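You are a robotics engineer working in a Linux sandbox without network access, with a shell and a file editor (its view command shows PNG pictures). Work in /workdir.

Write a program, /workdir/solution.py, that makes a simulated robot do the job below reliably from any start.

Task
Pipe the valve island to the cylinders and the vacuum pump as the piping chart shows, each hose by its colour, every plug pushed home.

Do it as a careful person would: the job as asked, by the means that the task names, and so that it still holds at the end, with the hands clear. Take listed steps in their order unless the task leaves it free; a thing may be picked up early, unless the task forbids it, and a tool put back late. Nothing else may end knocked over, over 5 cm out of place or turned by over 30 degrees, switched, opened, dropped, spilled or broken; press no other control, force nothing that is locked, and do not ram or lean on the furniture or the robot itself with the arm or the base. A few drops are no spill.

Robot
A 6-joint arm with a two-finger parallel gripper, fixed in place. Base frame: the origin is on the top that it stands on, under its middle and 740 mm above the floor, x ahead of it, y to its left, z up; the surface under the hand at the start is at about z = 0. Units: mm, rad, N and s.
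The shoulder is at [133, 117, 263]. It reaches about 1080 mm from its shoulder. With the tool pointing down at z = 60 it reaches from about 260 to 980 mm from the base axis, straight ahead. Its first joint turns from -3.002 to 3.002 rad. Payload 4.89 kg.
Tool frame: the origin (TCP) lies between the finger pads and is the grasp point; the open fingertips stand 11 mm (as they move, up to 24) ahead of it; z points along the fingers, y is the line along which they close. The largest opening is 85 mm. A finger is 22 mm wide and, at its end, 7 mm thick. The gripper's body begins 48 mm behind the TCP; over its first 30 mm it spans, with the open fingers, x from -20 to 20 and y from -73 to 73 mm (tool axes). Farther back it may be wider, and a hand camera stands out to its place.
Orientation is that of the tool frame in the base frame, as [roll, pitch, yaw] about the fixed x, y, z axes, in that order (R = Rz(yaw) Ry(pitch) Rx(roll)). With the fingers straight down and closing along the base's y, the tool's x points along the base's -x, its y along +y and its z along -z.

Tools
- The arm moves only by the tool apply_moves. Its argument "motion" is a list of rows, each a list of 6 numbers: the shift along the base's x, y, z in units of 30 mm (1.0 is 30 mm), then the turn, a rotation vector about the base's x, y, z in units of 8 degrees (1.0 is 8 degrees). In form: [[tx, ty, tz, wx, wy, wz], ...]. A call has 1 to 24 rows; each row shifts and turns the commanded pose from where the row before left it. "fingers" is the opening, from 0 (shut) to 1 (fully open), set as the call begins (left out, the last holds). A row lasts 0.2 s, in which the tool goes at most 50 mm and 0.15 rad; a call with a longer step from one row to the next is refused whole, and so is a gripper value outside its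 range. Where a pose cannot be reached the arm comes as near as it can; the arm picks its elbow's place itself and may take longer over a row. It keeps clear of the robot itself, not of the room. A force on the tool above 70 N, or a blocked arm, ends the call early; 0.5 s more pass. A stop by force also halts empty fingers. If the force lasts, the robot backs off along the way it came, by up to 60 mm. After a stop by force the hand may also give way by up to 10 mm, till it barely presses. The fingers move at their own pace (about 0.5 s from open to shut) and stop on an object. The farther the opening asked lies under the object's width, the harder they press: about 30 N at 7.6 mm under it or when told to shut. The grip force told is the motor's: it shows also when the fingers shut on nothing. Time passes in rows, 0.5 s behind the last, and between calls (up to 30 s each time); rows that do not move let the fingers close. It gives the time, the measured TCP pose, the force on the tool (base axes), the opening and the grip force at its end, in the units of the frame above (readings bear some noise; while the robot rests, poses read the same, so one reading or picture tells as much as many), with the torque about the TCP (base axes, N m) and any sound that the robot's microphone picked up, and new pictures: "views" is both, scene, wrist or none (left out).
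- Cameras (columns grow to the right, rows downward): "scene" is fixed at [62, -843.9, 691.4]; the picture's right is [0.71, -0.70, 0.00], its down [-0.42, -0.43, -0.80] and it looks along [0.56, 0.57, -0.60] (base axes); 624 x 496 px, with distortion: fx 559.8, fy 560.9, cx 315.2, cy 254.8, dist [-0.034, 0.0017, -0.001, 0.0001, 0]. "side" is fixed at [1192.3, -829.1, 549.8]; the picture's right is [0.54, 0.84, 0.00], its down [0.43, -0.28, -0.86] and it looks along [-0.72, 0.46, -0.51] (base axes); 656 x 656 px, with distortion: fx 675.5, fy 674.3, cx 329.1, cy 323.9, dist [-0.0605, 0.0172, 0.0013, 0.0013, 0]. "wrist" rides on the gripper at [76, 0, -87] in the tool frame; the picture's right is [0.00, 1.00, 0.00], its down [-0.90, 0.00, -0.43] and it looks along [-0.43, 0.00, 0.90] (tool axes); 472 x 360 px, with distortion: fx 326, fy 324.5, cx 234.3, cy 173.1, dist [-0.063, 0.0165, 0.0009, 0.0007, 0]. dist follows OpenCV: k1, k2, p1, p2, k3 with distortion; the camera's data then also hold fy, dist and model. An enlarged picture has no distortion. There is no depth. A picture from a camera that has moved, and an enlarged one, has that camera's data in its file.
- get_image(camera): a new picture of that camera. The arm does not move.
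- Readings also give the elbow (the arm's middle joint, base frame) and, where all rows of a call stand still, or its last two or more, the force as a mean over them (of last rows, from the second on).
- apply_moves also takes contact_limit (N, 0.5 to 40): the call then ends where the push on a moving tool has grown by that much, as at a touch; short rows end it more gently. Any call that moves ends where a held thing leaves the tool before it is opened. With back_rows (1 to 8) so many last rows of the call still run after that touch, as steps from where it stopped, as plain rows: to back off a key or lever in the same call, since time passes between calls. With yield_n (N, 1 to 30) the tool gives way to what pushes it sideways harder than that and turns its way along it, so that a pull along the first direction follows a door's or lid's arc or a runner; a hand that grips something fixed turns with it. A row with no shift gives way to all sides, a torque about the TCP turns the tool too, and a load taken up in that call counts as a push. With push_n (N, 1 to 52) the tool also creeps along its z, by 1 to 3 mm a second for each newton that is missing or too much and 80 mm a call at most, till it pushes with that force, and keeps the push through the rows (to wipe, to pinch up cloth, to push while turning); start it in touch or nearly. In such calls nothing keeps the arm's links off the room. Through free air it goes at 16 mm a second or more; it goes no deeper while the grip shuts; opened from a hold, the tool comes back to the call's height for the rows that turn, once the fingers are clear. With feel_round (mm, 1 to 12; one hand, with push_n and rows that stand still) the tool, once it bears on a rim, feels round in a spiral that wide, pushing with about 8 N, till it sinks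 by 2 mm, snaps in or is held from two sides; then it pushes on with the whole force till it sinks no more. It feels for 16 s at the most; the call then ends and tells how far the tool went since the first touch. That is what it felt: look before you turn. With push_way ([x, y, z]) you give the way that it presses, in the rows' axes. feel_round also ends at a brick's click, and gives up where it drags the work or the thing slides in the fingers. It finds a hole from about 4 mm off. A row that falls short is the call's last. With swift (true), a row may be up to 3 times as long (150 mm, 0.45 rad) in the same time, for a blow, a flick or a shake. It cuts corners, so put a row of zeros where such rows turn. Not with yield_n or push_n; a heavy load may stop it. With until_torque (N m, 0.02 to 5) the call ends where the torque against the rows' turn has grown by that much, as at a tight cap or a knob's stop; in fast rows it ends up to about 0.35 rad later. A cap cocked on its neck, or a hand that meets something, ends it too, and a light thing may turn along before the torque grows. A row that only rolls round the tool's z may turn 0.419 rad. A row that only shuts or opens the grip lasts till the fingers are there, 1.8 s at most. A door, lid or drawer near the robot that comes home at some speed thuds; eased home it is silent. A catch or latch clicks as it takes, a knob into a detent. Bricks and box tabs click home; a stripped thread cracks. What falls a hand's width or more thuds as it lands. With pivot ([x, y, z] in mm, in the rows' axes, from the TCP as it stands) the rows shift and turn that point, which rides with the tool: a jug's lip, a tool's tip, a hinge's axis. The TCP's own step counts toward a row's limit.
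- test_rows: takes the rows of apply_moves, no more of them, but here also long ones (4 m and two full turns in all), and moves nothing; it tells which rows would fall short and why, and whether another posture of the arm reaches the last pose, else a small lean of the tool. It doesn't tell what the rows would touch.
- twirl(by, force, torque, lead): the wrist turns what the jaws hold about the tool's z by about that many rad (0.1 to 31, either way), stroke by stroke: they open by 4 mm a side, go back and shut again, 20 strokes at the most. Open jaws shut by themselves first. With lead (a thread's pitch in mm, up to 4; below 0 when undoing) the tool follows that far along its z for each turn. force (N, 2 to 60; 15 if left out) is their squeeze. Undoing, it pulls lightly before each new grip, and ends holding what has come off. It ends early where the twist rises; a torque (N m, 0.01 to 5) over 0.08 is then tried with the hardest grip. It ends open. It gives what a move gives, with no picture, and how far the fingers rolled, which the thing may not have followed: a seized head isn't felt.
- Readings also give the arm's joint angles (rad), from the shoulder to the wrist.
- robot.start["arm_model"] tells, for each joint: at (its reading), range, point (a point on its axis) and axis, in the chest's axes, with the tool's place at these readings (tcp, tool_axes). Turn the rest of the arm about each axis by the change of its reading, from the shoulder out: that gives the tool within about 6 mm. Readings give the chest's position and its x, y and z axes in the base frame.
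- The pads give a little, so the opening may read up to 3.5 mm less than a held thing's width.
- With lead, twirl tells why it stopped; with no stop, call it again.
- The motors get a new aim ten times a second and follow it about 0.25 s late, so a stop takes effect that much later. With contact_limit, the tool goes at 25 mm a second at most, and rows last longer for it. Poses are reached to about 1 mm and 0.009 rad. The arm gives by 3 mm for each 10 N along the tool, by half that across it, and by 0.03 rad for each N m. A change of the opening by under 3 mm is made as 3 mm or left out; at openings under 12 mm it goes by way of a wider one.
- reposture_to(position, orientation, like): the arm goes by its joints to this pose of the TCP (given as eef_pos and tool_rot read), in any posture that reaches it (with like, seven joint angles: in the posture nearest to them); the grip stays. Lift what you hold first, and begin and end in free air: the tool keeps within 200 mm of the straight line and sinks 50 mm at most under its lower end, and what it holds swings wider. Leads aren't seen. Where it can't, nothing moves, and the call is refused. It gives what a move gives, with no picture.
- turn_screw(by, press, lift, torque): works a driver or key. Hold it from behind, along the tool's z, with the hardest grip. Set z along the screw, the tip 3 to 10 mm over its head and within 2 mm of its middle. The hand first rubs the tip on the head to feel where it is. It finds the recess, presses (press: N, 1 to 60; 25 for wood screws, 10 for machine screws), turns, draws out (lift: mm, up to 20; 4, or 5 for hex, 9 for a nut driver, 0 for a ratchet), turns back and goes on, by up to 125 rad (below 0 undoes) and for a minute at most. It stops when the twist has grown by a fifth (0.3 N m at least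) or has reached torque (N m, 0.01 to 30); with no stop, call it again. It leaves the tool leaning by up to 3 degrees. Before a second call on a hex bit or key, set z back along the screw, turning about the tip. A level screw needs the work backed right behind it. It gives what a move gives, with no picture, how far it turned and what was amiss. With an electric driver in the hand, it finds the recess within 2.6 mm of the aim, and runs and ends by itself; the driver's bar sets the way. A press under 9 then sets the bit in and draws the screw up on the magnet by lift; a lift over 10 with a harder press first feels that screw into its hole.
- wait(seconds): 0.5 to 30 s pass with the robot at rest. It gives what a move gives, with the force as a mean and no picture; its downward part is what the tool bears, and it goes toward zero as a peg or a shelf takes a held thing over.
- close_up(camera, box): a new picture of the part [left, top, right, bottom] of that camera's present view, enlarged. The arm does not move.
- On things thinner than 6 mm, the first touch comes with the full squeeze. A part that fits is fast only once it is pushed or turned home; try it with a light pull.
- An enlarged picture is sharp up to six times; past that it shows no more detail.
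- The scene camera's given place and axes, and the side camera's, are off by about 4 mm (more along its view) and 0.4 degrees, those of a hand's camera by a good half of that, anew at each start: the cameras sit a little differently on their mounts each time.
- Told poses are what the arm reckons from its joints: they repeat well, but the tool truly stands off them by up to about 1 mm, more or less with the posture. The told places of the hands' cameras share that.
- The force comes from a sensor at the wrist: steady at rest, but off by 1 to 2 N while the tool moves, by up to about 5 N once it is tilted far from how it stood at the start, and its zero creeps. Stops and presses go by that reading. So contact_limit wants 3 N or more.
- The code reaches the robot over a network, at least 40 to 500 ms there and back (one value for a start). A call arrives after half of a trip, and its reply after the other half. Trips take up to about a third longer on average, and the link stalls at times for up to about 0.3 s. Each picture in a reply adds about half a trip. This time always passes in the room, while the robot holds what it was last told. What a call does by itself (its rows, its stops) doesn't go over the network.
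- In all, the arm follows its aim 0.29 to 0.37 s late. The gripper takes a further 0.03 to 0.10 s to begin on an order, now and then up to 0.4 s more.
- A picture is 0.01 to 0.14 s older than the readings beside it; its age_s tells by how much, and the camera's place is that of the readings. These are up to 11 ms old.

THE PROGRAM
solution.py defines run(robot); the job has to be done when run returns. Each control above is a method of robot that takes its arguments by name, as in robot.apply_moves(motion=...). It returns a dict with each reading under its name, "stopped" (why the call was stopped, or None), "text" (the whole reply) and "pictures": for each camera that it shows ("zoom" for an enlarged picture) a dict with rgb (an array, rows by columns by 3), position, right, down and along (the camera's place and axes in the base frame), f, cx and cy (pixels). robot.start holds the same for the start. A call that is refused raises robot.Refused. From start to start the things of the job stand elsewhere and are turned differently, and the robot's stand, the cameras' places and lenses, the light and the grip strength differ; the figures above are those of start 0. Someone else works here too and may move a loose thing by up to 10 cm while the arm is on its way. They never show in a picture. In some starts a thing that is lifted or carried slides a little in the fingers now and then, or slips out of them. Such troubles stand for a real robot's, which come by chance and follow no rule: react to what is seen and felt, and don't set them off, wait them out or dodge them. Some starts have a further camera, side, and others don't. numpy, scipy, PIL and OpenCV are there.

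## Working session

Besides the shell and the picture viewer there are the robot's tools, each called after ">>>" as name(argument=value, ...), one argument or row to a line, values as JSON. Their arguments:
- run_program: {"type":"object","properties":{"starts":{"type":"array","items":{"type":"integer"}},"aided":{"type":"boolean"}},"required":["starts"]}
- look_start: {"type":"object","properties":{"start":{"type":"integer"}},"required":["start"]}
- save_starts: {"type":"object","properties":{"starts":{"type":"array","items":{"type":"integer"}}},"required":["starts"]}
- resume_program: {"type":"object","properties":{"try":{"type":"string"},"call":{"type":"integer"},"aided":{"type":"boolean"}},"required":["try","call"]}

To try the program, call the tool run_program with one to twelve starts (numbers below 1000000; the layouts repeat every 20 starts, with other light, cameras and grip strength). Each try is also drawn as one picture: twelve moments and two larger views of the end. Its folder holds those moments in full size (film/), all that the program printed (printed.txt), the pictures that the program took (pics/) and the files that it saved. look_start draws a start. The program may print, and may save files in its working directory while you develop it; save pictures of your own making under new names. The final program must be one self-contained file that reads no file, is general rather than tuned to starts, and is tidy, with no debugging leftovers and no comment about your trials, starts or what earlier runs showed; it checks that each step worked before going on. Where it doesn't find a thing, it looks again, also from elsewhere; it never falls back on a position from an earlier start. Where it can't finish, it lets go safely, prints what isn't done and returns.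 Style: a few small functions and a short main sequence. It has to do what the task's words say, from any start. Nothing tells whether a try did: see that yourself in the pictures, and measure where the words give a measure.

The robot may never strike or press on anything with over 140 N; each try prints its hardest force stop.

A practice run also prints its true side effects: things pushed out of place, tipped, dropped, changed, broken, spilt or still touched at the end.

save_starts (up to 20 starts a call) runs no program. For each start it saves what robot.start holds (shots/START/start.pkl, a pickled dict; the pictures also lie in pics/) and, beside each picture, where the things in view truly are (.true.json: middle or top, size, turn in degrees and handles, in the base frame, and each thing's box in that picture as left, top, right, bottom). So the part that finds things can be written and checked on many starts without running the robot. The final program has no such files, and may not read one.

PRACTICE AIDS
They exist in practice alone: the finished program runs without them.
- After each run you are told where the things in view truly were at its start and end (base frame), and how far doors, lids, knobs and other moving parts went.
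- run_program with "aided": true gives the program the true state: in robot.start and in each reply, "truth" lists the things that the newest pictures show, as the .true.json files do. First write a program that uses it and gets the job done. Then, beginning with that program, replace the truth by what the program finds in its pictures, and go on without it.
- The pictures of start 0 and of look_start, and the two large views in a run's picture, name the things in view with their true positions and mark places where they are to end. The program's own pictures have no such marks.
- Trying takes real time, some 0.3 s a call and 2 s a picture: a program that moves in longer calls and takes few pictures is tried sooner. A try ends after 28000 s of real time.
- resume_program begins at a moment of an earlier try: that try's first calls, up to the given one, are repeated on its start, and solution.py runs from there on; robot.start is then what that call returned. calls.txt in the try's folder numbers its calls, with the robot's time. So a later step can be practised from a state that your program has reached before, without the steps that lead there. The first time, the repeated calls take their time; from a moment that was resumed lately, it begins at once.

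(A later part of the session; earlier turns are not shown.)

View /workdir/tmp/sc0.png

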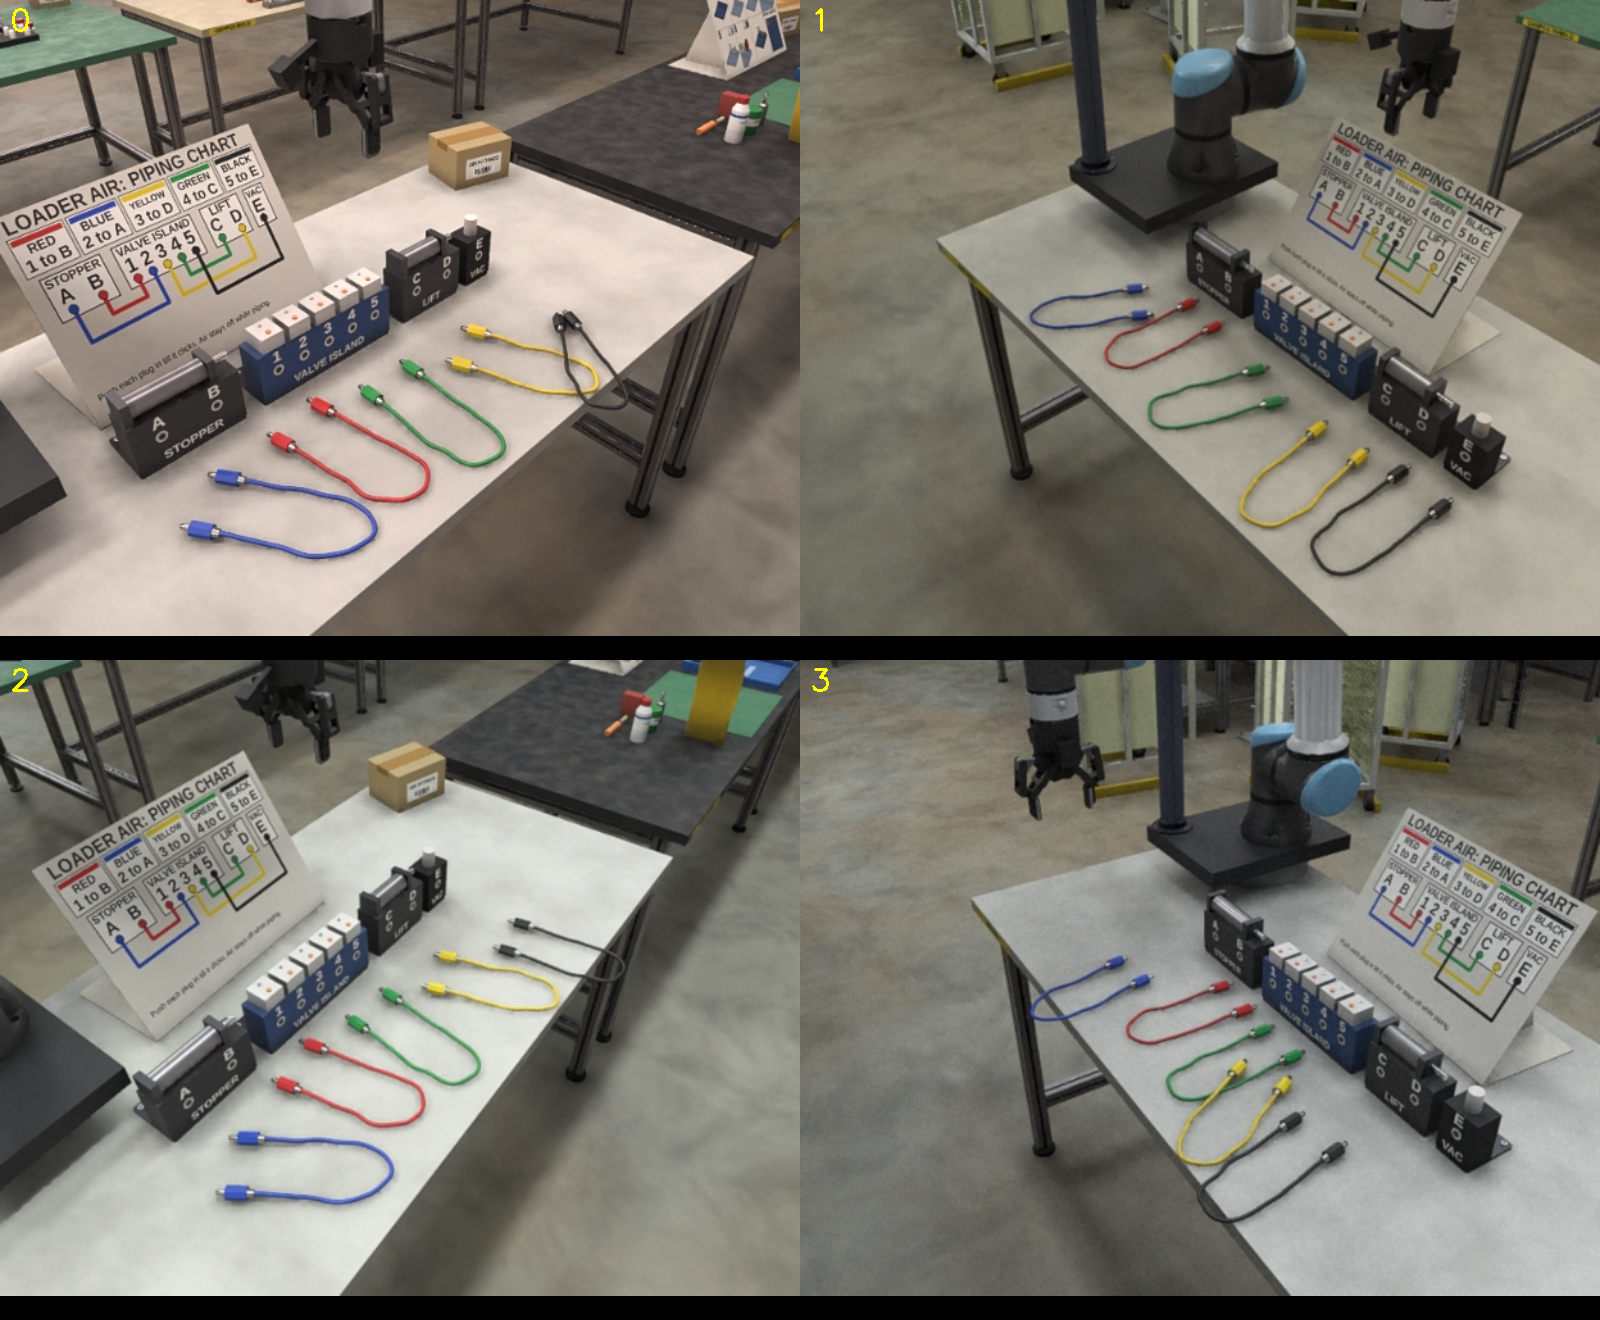

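View /workdir/tmp/sc1.png

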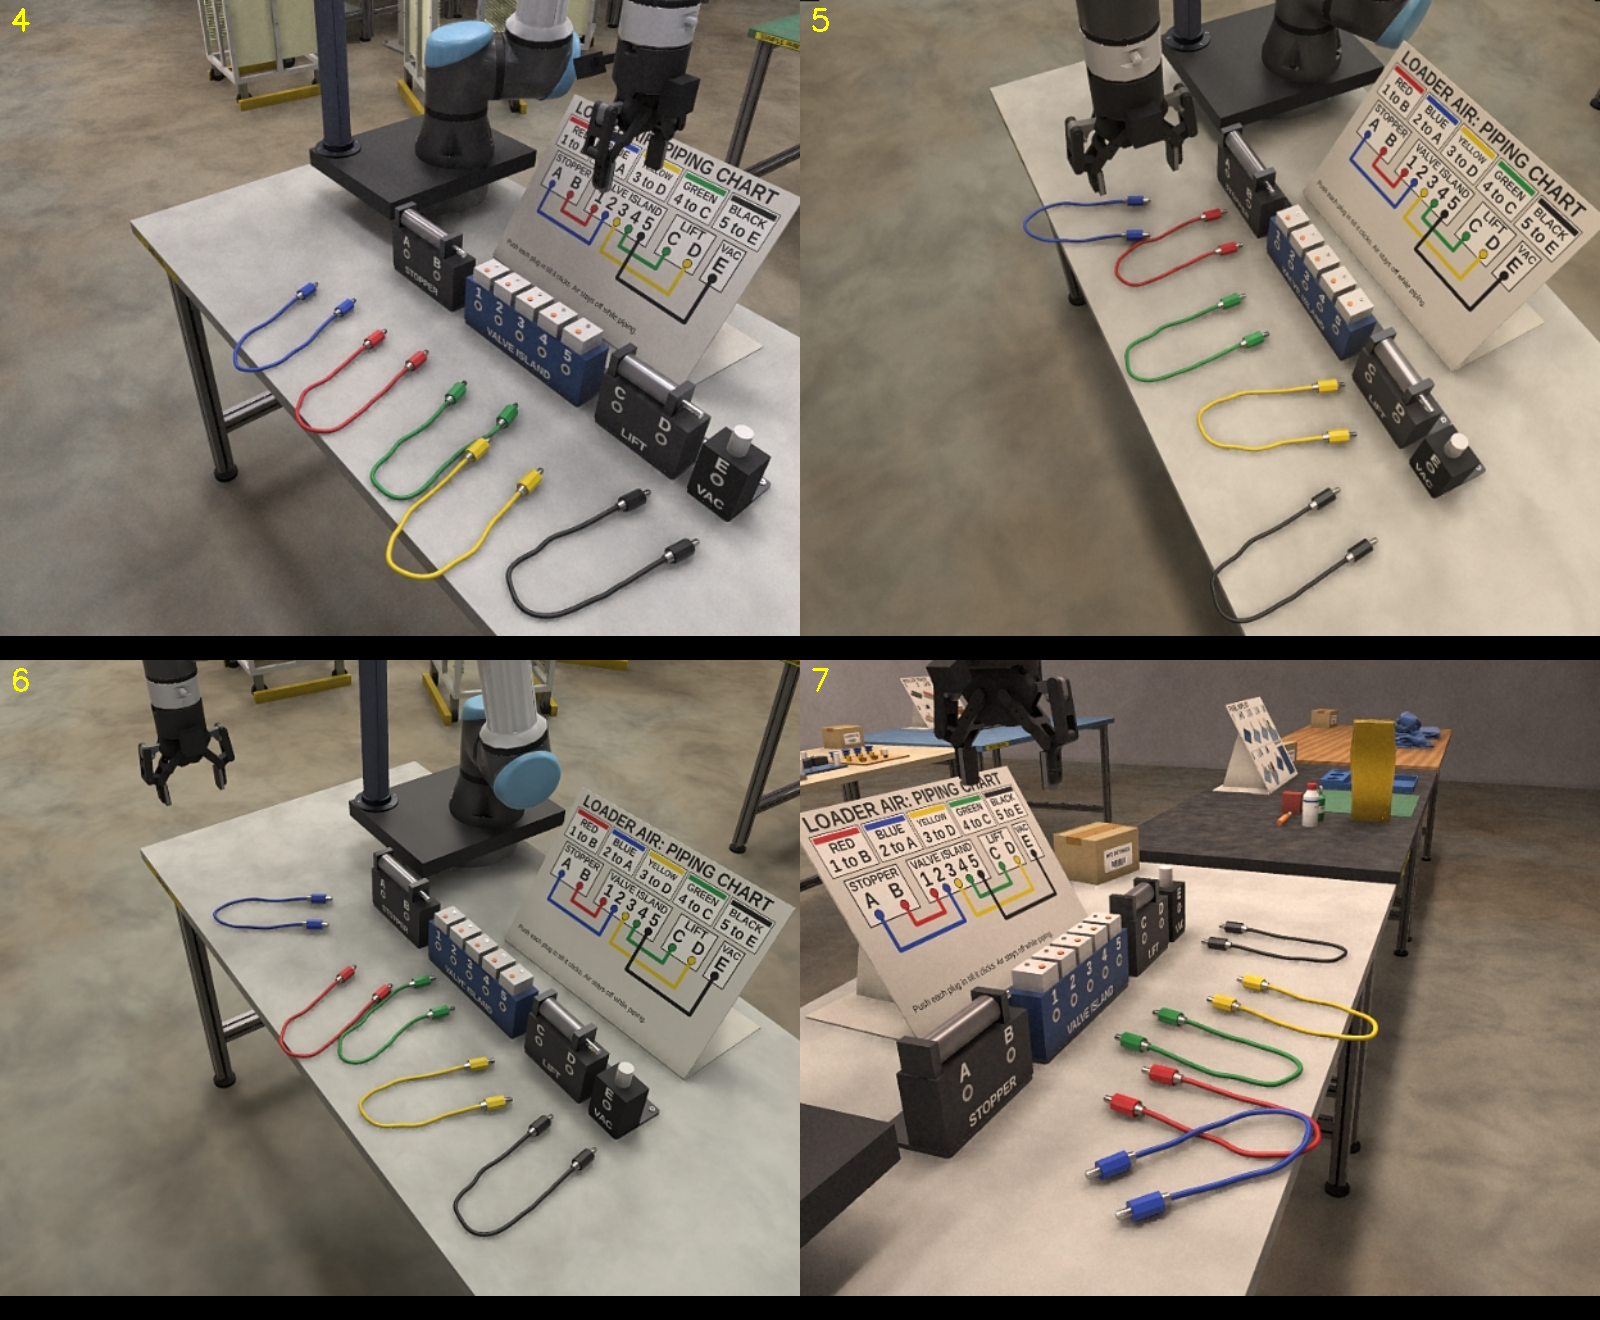

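View /workdir/tmp/sc2.png

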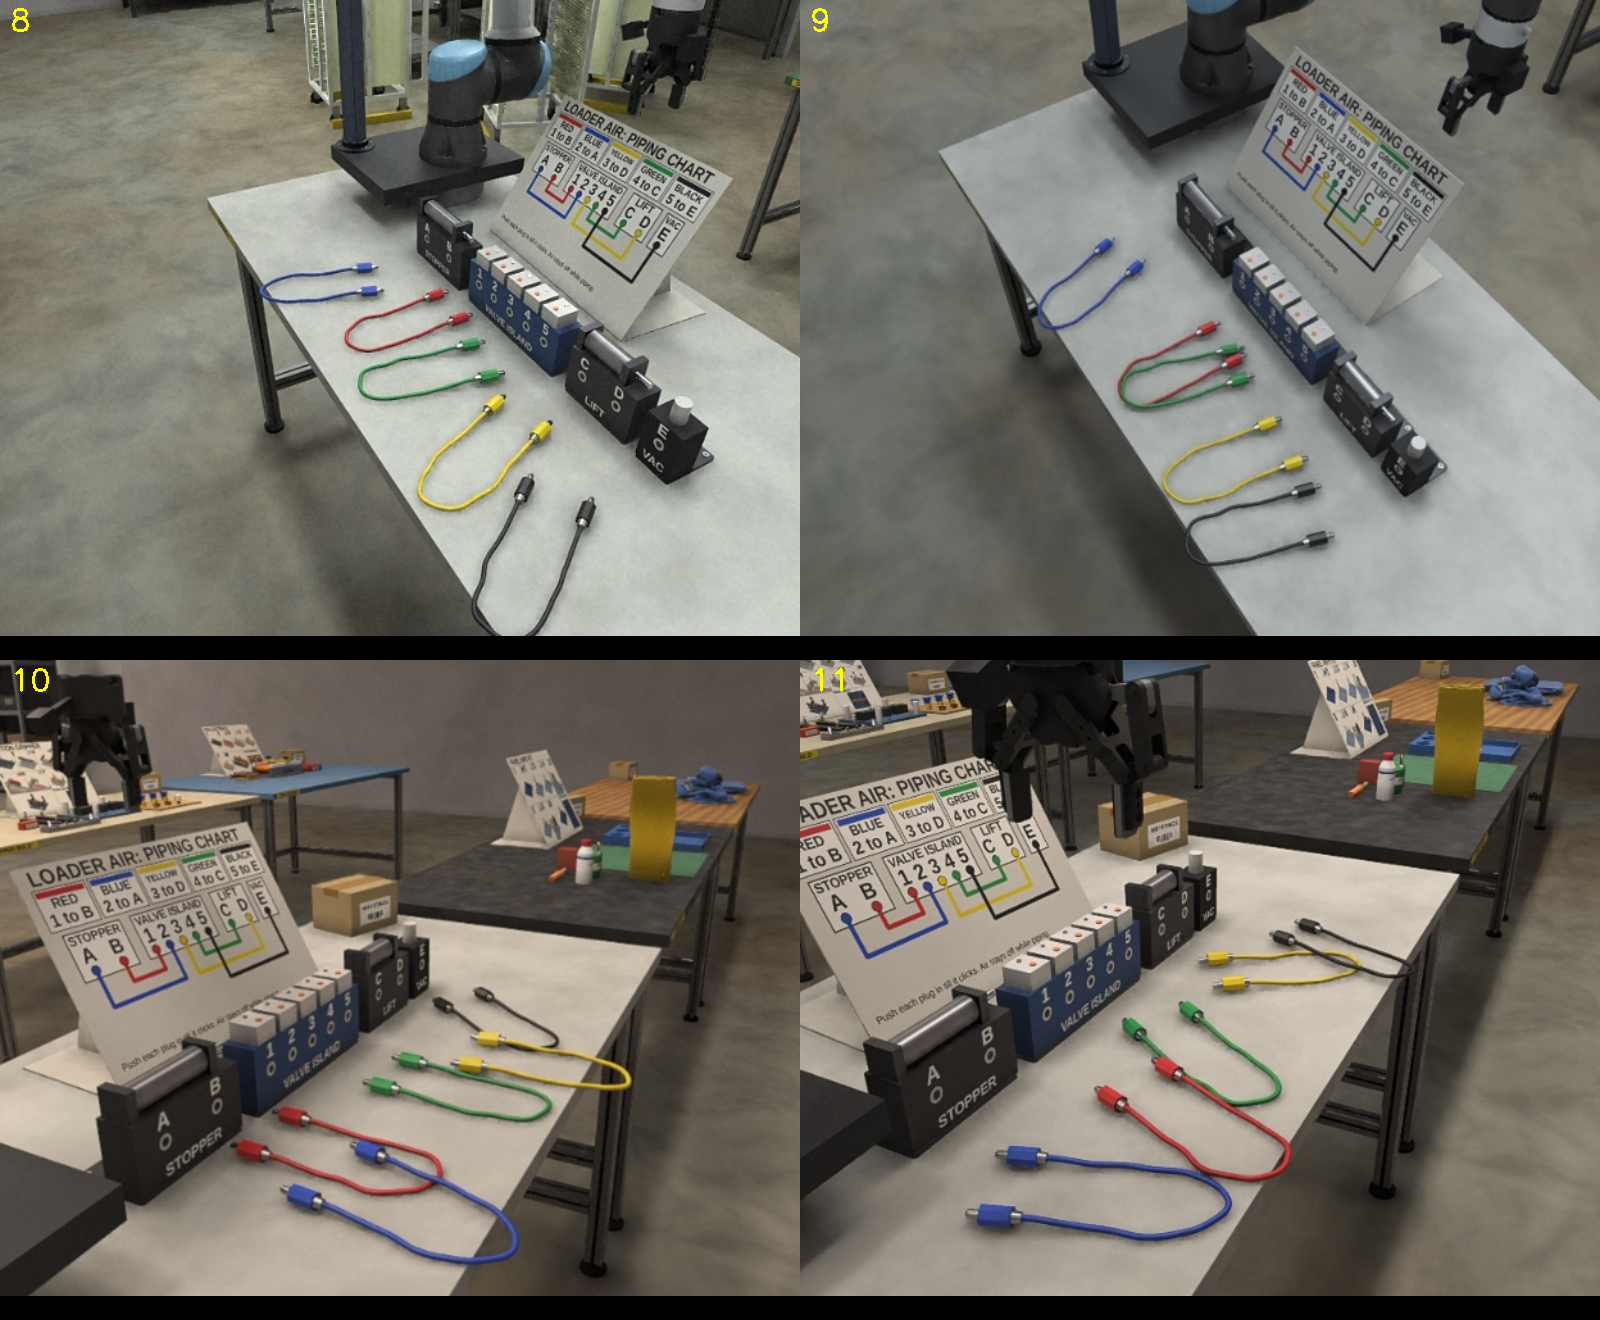

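View /workdir/tmp/sc3.png

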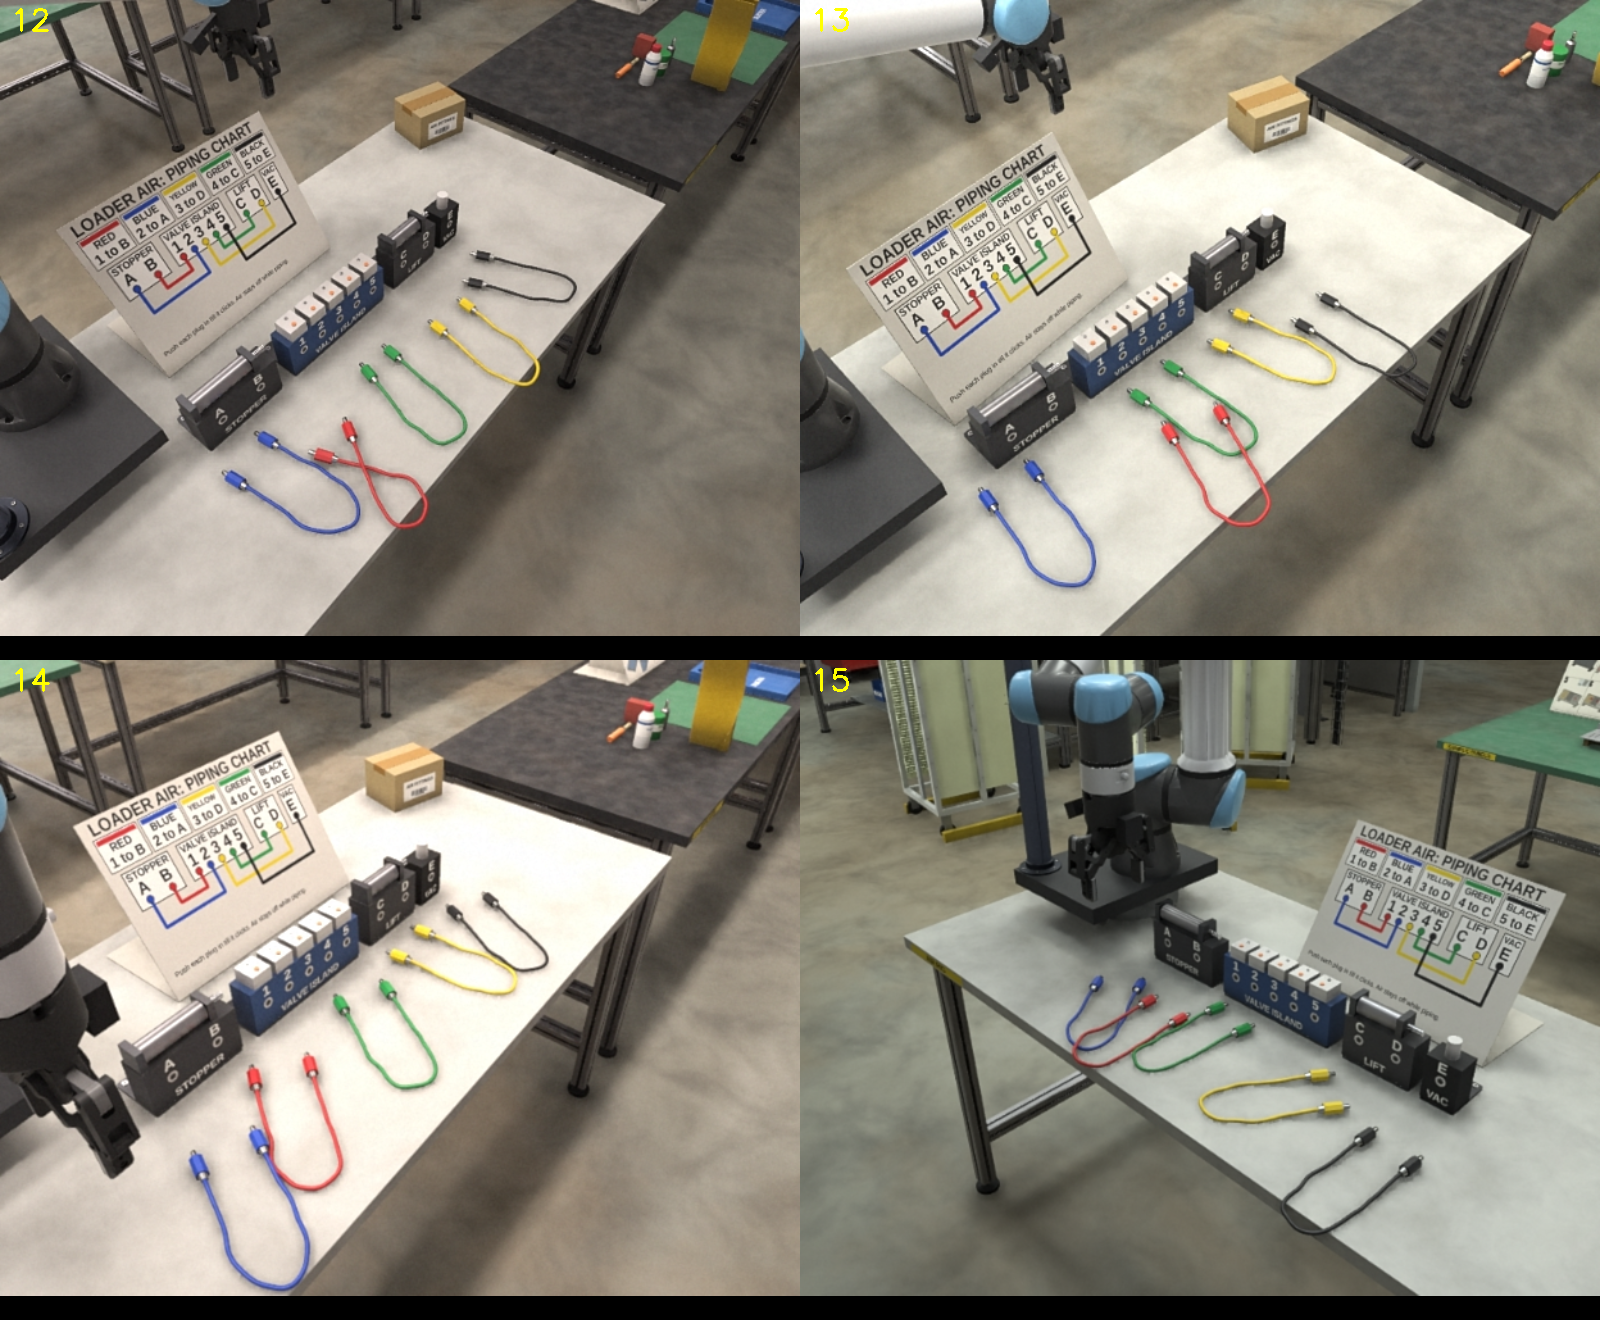

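View /workdir/tmp/sc4.png

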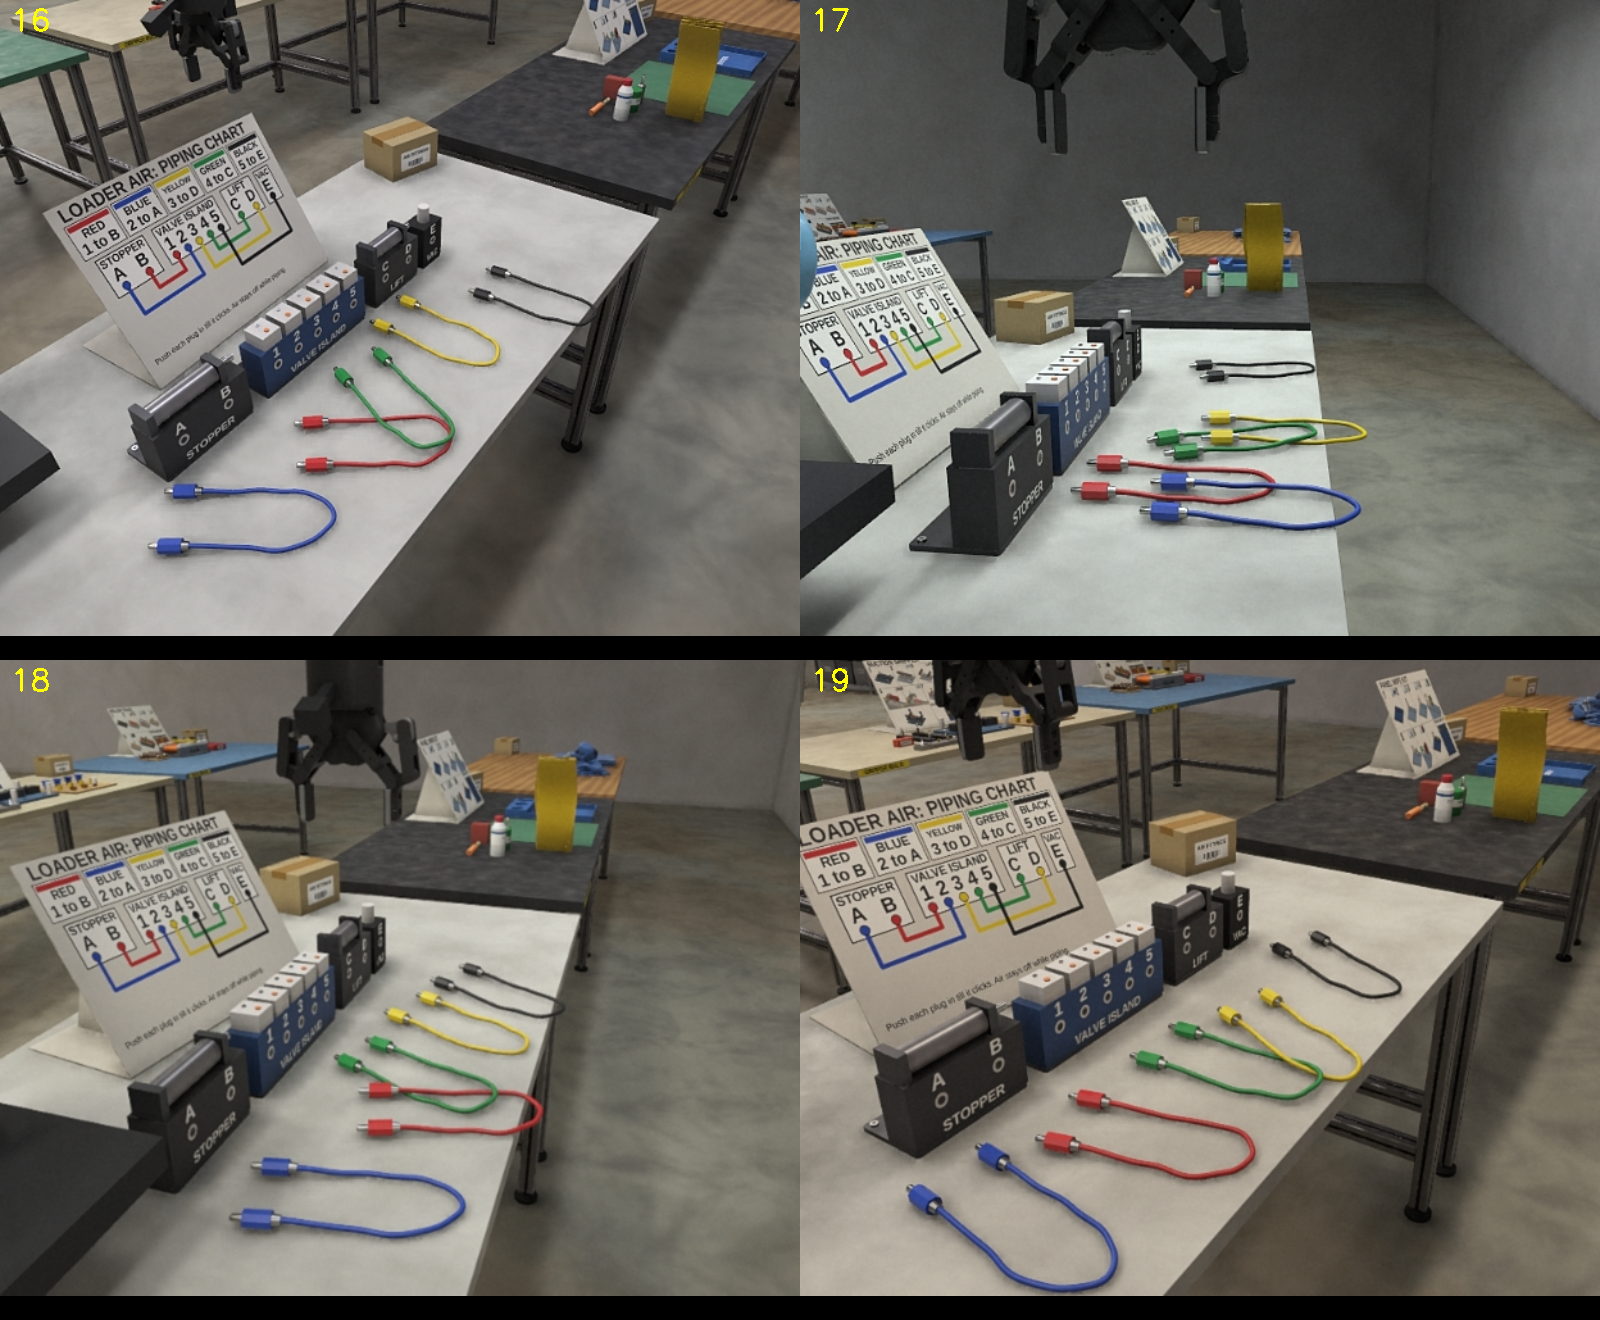

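```bash
cd /workdir && python3 -c "
import json,glob
for s in range(20):
    T={}
    for c in ['scene','side','wrist']:
        for t in json.load(open(f'shots/{s}/pics/000_{c}.true.json'))['things']:
            T[(t['name'],tuple(t['centre']))]=t
    out=[]
    for (n,c),t in T.items():
        if 'plug' in n: out.append('%s(%d,%d,%d|%d%s)'%(n[:3],*c,t['yaw'],'' if t['tilt']==90 else '/%d'%t['tilt']))
        elif 'hose' not in n: out.append('%s(%d,%d,%d|%d)'%(n,*c,t.get('yaw',0)))
    print(s,' '.join(out))
"
```

```text
0 blu(249,-314,9|34) blu(316,-269,9|34) red(401,-267,9|11) red(480,-252,9|11) gre(545,-283,9|-1) gre(625,-284,9|-1) yel(683,-329,9|21) yel(758,-292,9|23) bla(869,-371,10|-46/87) bla(889,-380,10|-25) piping chart(445,38,133|4)
1 blu(212,-289,9|-30) blu(281,-329,9|-30) red(311,-244,9|-4) red(391,-249,9|-4) gre(521,-267,9|-21) gre(596,-296,9|-21) yel(682,-286,9|5) yel(762,-279,9|5) bla(821,-256,9|-2) bla(901,-259,9|-2) piping chart(509,56,133|-4)
2 blu(135,-414,9|34) blu(201,-369,9|34) red(298,-351,9|12) red(376,-335,9|12) gre(450,-360,9|-5) gre(530,-367,9|-5) yel(585,-417,9|20) yel(661,-390,9|20) bla(735,-465,9|11) bla(813,-451,9|11) piping chart(449,-24,133|3)
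3 blu(204,-456,9|8) blu(283,-446,9|8) red(374,-337,9|-4) red(453,-342,9|-4) gre(515,-349,9|1) gre(596,-347,9|1) yel(575,-435,10|26/88) yel(643,-400,9|27) bla(711,-432,9|10) bla(790,-419,9|10)
4 blu(170,-399,9|18) blu(246,-375,9|18) red(340,-381,9|15) red(417,-360,9|15) gre(504,-358,9|20) gre(579,-331,9|19) yel(601,-403,9|12) yel(680,-387,9|12) bla(774,-308,9|-9) bla(853,-321,9|-9) piping chart(484,0,133|-4)
5 blu(185,-397,9|-23) blu(259,-428,9|-23) red(274,-288,9|-7) red(354,-297,9|-7) gre(452,-342,9|0) gre(532,-343,9|0) yel(652,-282,9|-20) yel(727,-310,9|-20) bla(796,-375,9|5) bla(875,-367,9|5)
6 blu(28,-371,9|-34) blu(95,-416,9|-34) red(245,-438,9|20) red(320,-411,9|20) gre(334,-338,9|-12) gre(412,-354,9|-12) yel(539,-371,9|-18) yel(615,-396,9|-18) bla(684,-367,9|9) bla(763,-354,9|9)
7 blu(224,-393,9|47) blu(267,-344,10|51/88) red(367,-314,9|-11) red(437,-329,9|-6) gre(498,-268,9|-13) gre(575,-286,9|-13) yel(635,-339,9|-14) yel(713,-359,9|-14) bla(845,-264,9|-3) bla(925,-268,9|-3) piping chart(639,54,133|-5)
8 blu(260,-313,9|-19) blu(335,-339,9|-19) red(402,-240,9|0) red(482,-240,9|0) gre(551,-262,9|-12) gre(629,-279,9|-12) yel(685,-307,9|20) yel(760,-281,9|20) bla(830,-360,9|33) bla(897,-317,9|33) piping chart(450,73,133|-3)
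9 blu(270,-386,9|16) blu(347,-364,9|16) red(533,-325,9|-2) red(613,-325,9|-3) gre(591,-317,9|-20) gre(650,-337,9|-13) yel(742,-346,9|-11) yel(821,-352,9|-12) bla(869,-362,9|-17) bla(941,-394,9|-18) piping chart(461,0,133|3)
10 blu(311,-275,9|-4) blu(408,-295,10|-13/87) red(357,-183,9|1) red(436,-181,9|2) gre(547,-238,9|0) gre(627,-238,9|0) yel(649,-313,10|9) yel(735,-306,10|4/88) bla(828,-199,9|-32) bla(897,-239,9|-33) piping chart(602,99,133|-4)
11 blu(156,-313,9|21) blu(231,-285,9|21) red(349,-310,9|-19) red(425,-336,9|-19) gre(483,-258,9|-31) gre(552,-300,9|-31) yel(642,-314,9|38) yel(703,-263,9|40) bla(813,-320,10|-20/88) bla(875,-338,10|-16)
12 blu(182,-310,9|9) blu(261,-297,9|9) red(298,-389,12|-155/98) red(359,-388,10|152) gre(464,-338,9|-14) gre(523,-341,9|-6) yel(622,-371,9|-6) yel(702,-379,9|-6) bla(759,-357,9|23) bla(833,-325,9|23) piping chart(443,30,133|1)
13 blu(198,-228,9|-6) blu(278,-236,9|-6) red(473,-334,9|-16) red(556,-367,10|-20/87) gre(486,-247,9|7) gre(566,-242,9|7) yel(658,-266,9|16) yel(735,-243,9|16) bla(794,-337,9|6) bla(873,-329,9|6) piping chart(438,42,133|7)
14 blu(220,-398,9|-24) blu(293,-430,9|-24) red(365,-350,9|-35) red(430,-396,9|-35) gre(552,-349,9|-27) gre(624,-385,9|-27) yel(701,-350,9|5) yel(780,-343,9|5) bla(861,-355,9|-23) bla(935,-386,9|-23)
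15 blu(247,-290,9|31) blu(309,-239,9|30) red(361,-264,10|4/88) red(442,-263,10|1) gre(463,-192,9|-10) gre(542,-207,9|-11) yel(713,-213,9|-37) yel(778,-260,9|-37) bla(849,-276,9|-3) bla(929,-281,9|-3)
16 blu(175,-371,9|37) blu(239,-323,9|37) red(371,-434,9|38) red(426,-380,9|41) gre(525,-358,10|-20/88) gre(598,-378,10|-17) yel(659,-334,9|2) yel(739,-332,9|2) bla(833,-426,9|7) bla(913,-417,9|7) piping chart(553,-38,133|3)
17 blu(280,-427,9|-2) blu(354,-425,10|-1/88) red(322,-344,9|3) red(402,-340,9|4) gre(449,-424,10|21) gre(496,-393,10|31) yel(505,-463,9|6) yel(584,-453,9|7) bla(807,-425,9|21) bla(881,-396,9|21)
18 blu(173,-288,9|13) blu(251,-270,9|13) red(352,-351,9|19) red(428,-324,10|20) gre(483,-264,9|-22) gre(544,-287,9|-17) yel(637,-283,9|-21) yel(712,-311,9|-21) bla(777,-316,9|-23) bla(851,-348,9|-23)
19 blu(248,-350,9|-6) blu(328,-358,9|-6) red(380,-399,9|16) red(457,-376,9|16) gre(558,-383,9|7) gre(641,-381,9|6) yel(703,-408,10|-25/86) yel(778,-429,10|-24) bla(926,-367,9|-23) bla(1000,-398,9|-23)
```

```bash
cd /workdir && mkdir -p dev && cat > dev/base.py <<'EOF'
import pickle
import numpy as np
import cv2
from scipy.spatial.transform import Rotation as Rot

def tool_R(yaw, tilt, side):
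    """yaw: plug heading from +y; tilt: lean of the fingers toward the plug's tip; side +1: camera behind, -1: camera ahead"""
    a = np.array([-np.sin(yaw), np.cos(yaw), 0.0])
    up = np.array([0, 0, 1.0])
    z = a * np.sin(tilt) - up * np.cos(tilt)
    x = -side * (a * np.cos(tilt) + up * np.sin(tilt))
    return np.column_stack([x, np.cross(z, x), z])

class Arm:
    def __init__(s, robot):
        s.robot = robot; s.last = robot.start; s.n = 0
    @property
    def p(s): return np.array(s.last['eef_pos'], float)
    @property
    def R(s): return Rot.from_euler('xyz', s.last['tool_rot']).as_matrix()
    def rows(s, rows, **kw):
        s.last = s.robot.apply_moves(motion=[[float(v) for v in r] for r in rows], **kw); return s.last
    def go(s, p, R=None, step=45, **kw):
        d = np.asarray(p, float) - s.p
        w = Rot.from_matrix(R @ s.R.T).as_rotvec() if R is not None else np.zeros(3)
        n = int(max(1, np.ceil(np.linalg.norm(d) / step), np.ceil(np.linalg.norm(w) / 0.14)))
        row = np.r_[d / n / 30, np.degrees(w) / n / 8]
        while n > 0:
            s.rows([row] * min(n, 24), **kw); n -= 24
            if s.last['stopped']: break
        return s.last
    def show(s, tag):
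        l = s.last
        print(tag, l['time'], l['eef_pos'], l['tool_rot'], 'F', l['contact_force'], 'T', l['wrist_torque'], 'w', l['width'], l['grasp_force'], l['stopped'], {k: v for k, v in l.items() if k not in ('time','eef_pos','tool_rot','contact_force','wrist_torque','width','grasp_force','stopped','text','pictures','truth','elbow','chest position','chest axes','arm_model')})
    def snap(s, name, cam='wrist', box=None):
        r = s.robot.get_image(camera=cam) if box is None else s.robot.close_up(camera=cam, box=[int(b) for b in box])
        pic = list(r['pictures'].values())[0]
        pic = dict(pic); pic['p'] = s.p; pic['R'] = s.R; pic['truth'] = r.get('truth')
        pickle.dump(pic, open(name + '.pkl', 'wb'))
        return pic, r
EOF
cat dev/base.py > solution.py; cat >> solution.py <<'EOF'

def run(robot):
    a = Arm(robot)
    R = tool_R(0, np.radians(20), 1)
    a.go([540, -260, 380]); a.show('a')
    a.go([540, -260, 150], R); a.show('b')
    pic, r = a.snap('v0'); print(r['text']); print(r.keys())
    pic, r = a.snap('v0z', box=[0, 0, 472, 360]); print(r['text'], pic['rgb'].shape, pic['f'], pic.keys())
    pic, r = a.snap('v0z2', box=[118, 90, 354, 270]); print(r['text'], pic['rgb'].shape, pic['f'])
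    for x in (300, 420, 540, 660, 780, 860):
        a.go([x, -215, 100], R); a.show('c')
        a.snap('p%d' % x, box=[0, 0, 472, 360])
    a.go([682, -286-20, 60], R); a.show('d')
    a.snap('plug', box=[0, 0, 472, 360])
    a.snap('plugz', box=[176, 130, 296, 250])
    a.snap('scz', 'scene', box=[340, 280, 460, 400])
    print(a.last['text'])
EOF
```

```text
(no output)
```

>>> run_program(
  starts=[1],
  aided=true,
)

```text
start 1: the program ran to its end; ended at 19 s after 21 calls; force stops 0; side effects: none; picture: runs/002_start1/film.png
truly, at the start (base frame, mm): blue air hose middle [189.0, -409.0, 4.0]; blue hose plug middle [212.0, -289.0, 9.0], turned -30.0 degrees; blue hose plug middle [281.0, -329.0, 9.0], turned -30.0 degrees; red air hose middle [343.0, -362.0, 4.0]; red hose plug middle [311.0, -244.0, 9.0], turned -4.0 degrees; red hose plug middle [391.0, -249.0, 9.0], turned -4.0 degrees; green air hose middle [516.0, -389.0, 4.0]; green hose plug middle [521.0, -267.0, 9.0], turned -21.0 degrees; green hose plug middle [596.0, -296.0, 9.0], turned -21.0 degrees; yellow air hose middle [731.0, -398.0, 4.0]; yellow hose plug middle [682.0, -286.0, 9.0], turned 5.0 degrees; yellow hose plug middle [762.0, -279.0, 9.0], turned 5.0 degrees; black air hose middle [856.0, -373.0, 4.0]; black hose plug middle [821.0, -256.0, 9.0], turned -2.0 degrees; black hose plug middle [901.0, -259.0, 9.0], turned -2.0 degrees; piping chart middle [509.0, 56.0, 133.0], turned -4.0 degrees
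truly, at the end (base frame, mm): blue air hose middle [189.0, -409.0, 4.0]; blue hose plug middle [212.0, -289.0, 9.0], turned -30.0 degrees; blue hose plug middle [281.0, -329.0, 9.0], turned -30.0 degrees; red air hose middle [343.0, -362.0, 4.0]; red hose plug middle [311.0, -244.0, 9.0], turned -4.0 degrees; red hose plug middle [391.0, -249.0, 9.0], turned -4.0 degrees; green air hose middle [516.0, -389.0, 4.0]; green hose plug middle [521.0, -267.0, 9.0], turned -21.0 degrees; green hose plug middle [596.0, -296.0, 9.0], turned -21.0 degrees; yellow air hose middle [731.0, -398.0, 4.0]; yellow hose plug middle [682.0, -286.0, 9.0], turned 5.0 degrees; yellow hose plug middle [762.0, -279.0, 9.0], turned 5.0 degrees; black air hose middle [856.0, -373.0, 4.0]; black hose plug middle [821.0, -256.0, 9.0], turned -2.0 degrees; black hose plug middle [901.0, -259.0, 9.0], turned -2.0 degrees; piping chart middle [509.0, 56.0, 133.0], turned -4.0 degrees
, 0.421, 0.0, 1.834, 1.991, 1.34, -2.449], "joints allow a turn about the tool's z of": [5.411, -0.524]}
taken
dict_keys(['stopped', 'text', 'taken', 'truth', 'pictures'])
0.94 times; it has an f, cx and cy of its own (357, 472, 3) 307.7 dict_keys(['position', 'right', 'down', 'along', 'f', 'cx', 'cy', 'age_s', 'rgb', 'p', 'R', 'truth'])
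1.95 times; it has an f, cx and cy of its own (357, 472, 3) 635.7
c 8.3 [298.8, -214.2, 100.0] [-3.137, 0.349, -1.569] F [0.6, -0.1, 0.1] T [0.0, 0.09, 0.03] w 85.2 0.0 None {'joint angles': [-1.255, 0.103, 0.0, 2.449, 2.222, 1.461, -2.845], "joints allow a turn about the tool's z of": [5.76, -0.175]}
c 9.9 [420.9, -215.5, 100.1] [3.136, 0.349, -1.569] F [0.4, -0.1, 0.5] T [-0.03, 0.05, 0.02] w 85.2 0.0 None {'joint angles': [-0.977, 0.284, 0.0, 2.215, 2.204, 1.384, -2.58], "joints allow a turn about the tool's z of": [5.585, -0.349]}
c 11.5 [539.7, -214.7, 100.3] [3.136, 0.347, -1.569] F [0.3, -0.4, 0.3] T [0.02, 0.03, 0.0] w 85.2 0.0 None {'joint angles': [-0.792, 0.461, 0.0, 1.943, 2.147, 1.333, -2.396], "joints allow a turn about the tool's z of": [5.411, -0.524]}
c 13.1 [660.1, -215.2, 99.7] [-3.138, 0.349, -1.574] F [0.6, 0.0, 0.0] T [-0.03, 0.06, 0.01] w 85.2 0.0 None {'joint angles': [-0.663, 0.651, 0.0, 1.618, 2.053, 1.295, -2.26], "joints allow a turn about the tool's z of": [5.236, -0.698]}
c 14.7 [780.2, -214.3, 100.3] [3.142, 0.349, -1.574] F [0.3, -0.7, 0.0] T [0.05, 0.02, 0.02] w 85.2 0.0 None {'joint angles': [-0.564, 0.874, 0.0, 1.201, 1.881, 1.278, -2.161], "joints allow a turn about the tool's z of": [5.236, -0.873]}
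c 16.1 [859.4, -215.2, 99.6] [-3.14, 0.349, -1.565] F [0.2, 0.0, 0.2] T [-0.04, 0.03, 0.0] w 85.2 0.0 None {'joint angles': [-0.515, 1.068, 0.0, 0.822, 1.712, 1.269, -2.117], "joints allow a turn about the tool's z of": [5.061, -0.873]}
d 18.2 [681.9, -306.1, 61.0] [3.141, 0.351, -1.576] F [0.5, -0.2, 0.9] T [-0.05, 0.07, 0.03] w 85.2 0.1 None {'joint angles': [-0.744, 0.827, 0.0, 1.398, 1.983, 1.314, -2.339], "joints allow a turn about the tool's z of": [5.411, -0.698]}
time: 18.2
eef_pos: [681.9, -306.1, 61.0]
tool_rot: [3.141, 0.351, -1.576]
contact_force: [0.5, -0.2, 0.9]
wrist_torque: [-0.05, 0.07, 0.03]
width: 85.2
grasp_force: 0.1
joint angles: [-0.744, 0.827, 0.0, 1.398, 1.983, 1.314, -2.339]
elbow: [295.1, -207.0, 550.9]
joints allow a turn about the tool's z of: [5.411, -0.698]
chest position: [0.1, 0.1, 262.8]
chest axes: [[1.0, -0.0001, 0.0], [0.0001, 1.0, 0.0], [0.0, 0.0, 1.0]]
```

```bash
cd /workdir; ls runs/002_start1 runs/002_start1/*/ | head -70 | tr '\n' ' '; cat > dev/mont.py <<'EOF'
import sys,pickle,numpy as np,cv2
def load(f):
    if f.endswith('.pkl'): return pickle.load(open(f,'rb'))['rgb'][:,:,::-1].copy()
    return cv2.imread(f)
def mont(ims,cols,out,names=None,scale=1):
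    h=max(i.shape[0] for i in ims); w=max(i.shape[1] for i in ims)
    rows=-(-len(ims)//cols); M=np.zeros((rows*h,cols*w,3),np.uint8)
    for k,i in enumerate(ims):
        i=np.ascontiguousarray(i)
        if names: cv2.putText(i,names[k],(3,14),0,0.5,(255,0,255),1)
        M[k//cols*h:k//cols*h+i.shape[0],k%cols*w:k%cols*w+i.shape[1]]=i
    if scale!=1: M=cv2.resize(M,None,fx=scale,fy=scale,interpolation=cv2.INTER_AREA if scale<1 else cv2.INTER_CUBIC)
    cv2.imwrite(out,M)
if __name__=='__main__':
    fs=sys.argv[3:]
    mont([load(f) for f in fs],int(sys.argv[1]),'/workdir/tmp/m.png',[f.split('/')[-1][:-4] for f in fs],float(sys.argv[2]))
EOF
cd runs/002_start1; python3 ../../dev/mont.py 3 1 v0.pkl v0z.pkl v0z2.pkl p[0-9]*.pkl plug.pkl plugz.pkl scz.pkl
```

```text
runs/002_start1: calls.txt film film.png p300.pkl p420.pkl p540.pkl p660.pkl p780.pkl p860.pkl pics plug.pkl plugz.pkl printed.txt scz.pkl solution.py v0.pkl v0z.pkl v0z2.pkl  runs/002_start1/film/: 00_0s.png 01_0s.png 02_6s.png 03_6s.png 04_6s.png 05_12s.png 06_12s.png 07_18s.png 08_18s.png 09_18s.png 10_19s.png 11_19s.png  runs/002_start1/pics/: 000_scene.json 000_scene.png 000_side.json 000_side.png 000_wrist.json 000_wrist.png 004_wrist.json 004_wrist.png 005_zoom.json 005_zoom.png 006_zoom.json 006_zoom.png 008_zoom.json 008_zoom.png 010_zoom.json 010_zoom.png 013_zoom.json 013_zoom.png 015_zoom.json 015_zoom.png 017_zoom.json 017_zoom.png 019_zoom.json 019_zoom.png 022_zoom.json 022_zoom.png 023_zoom.json 023_zoom.png 024_zoom.json 024_zoom.png 
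```

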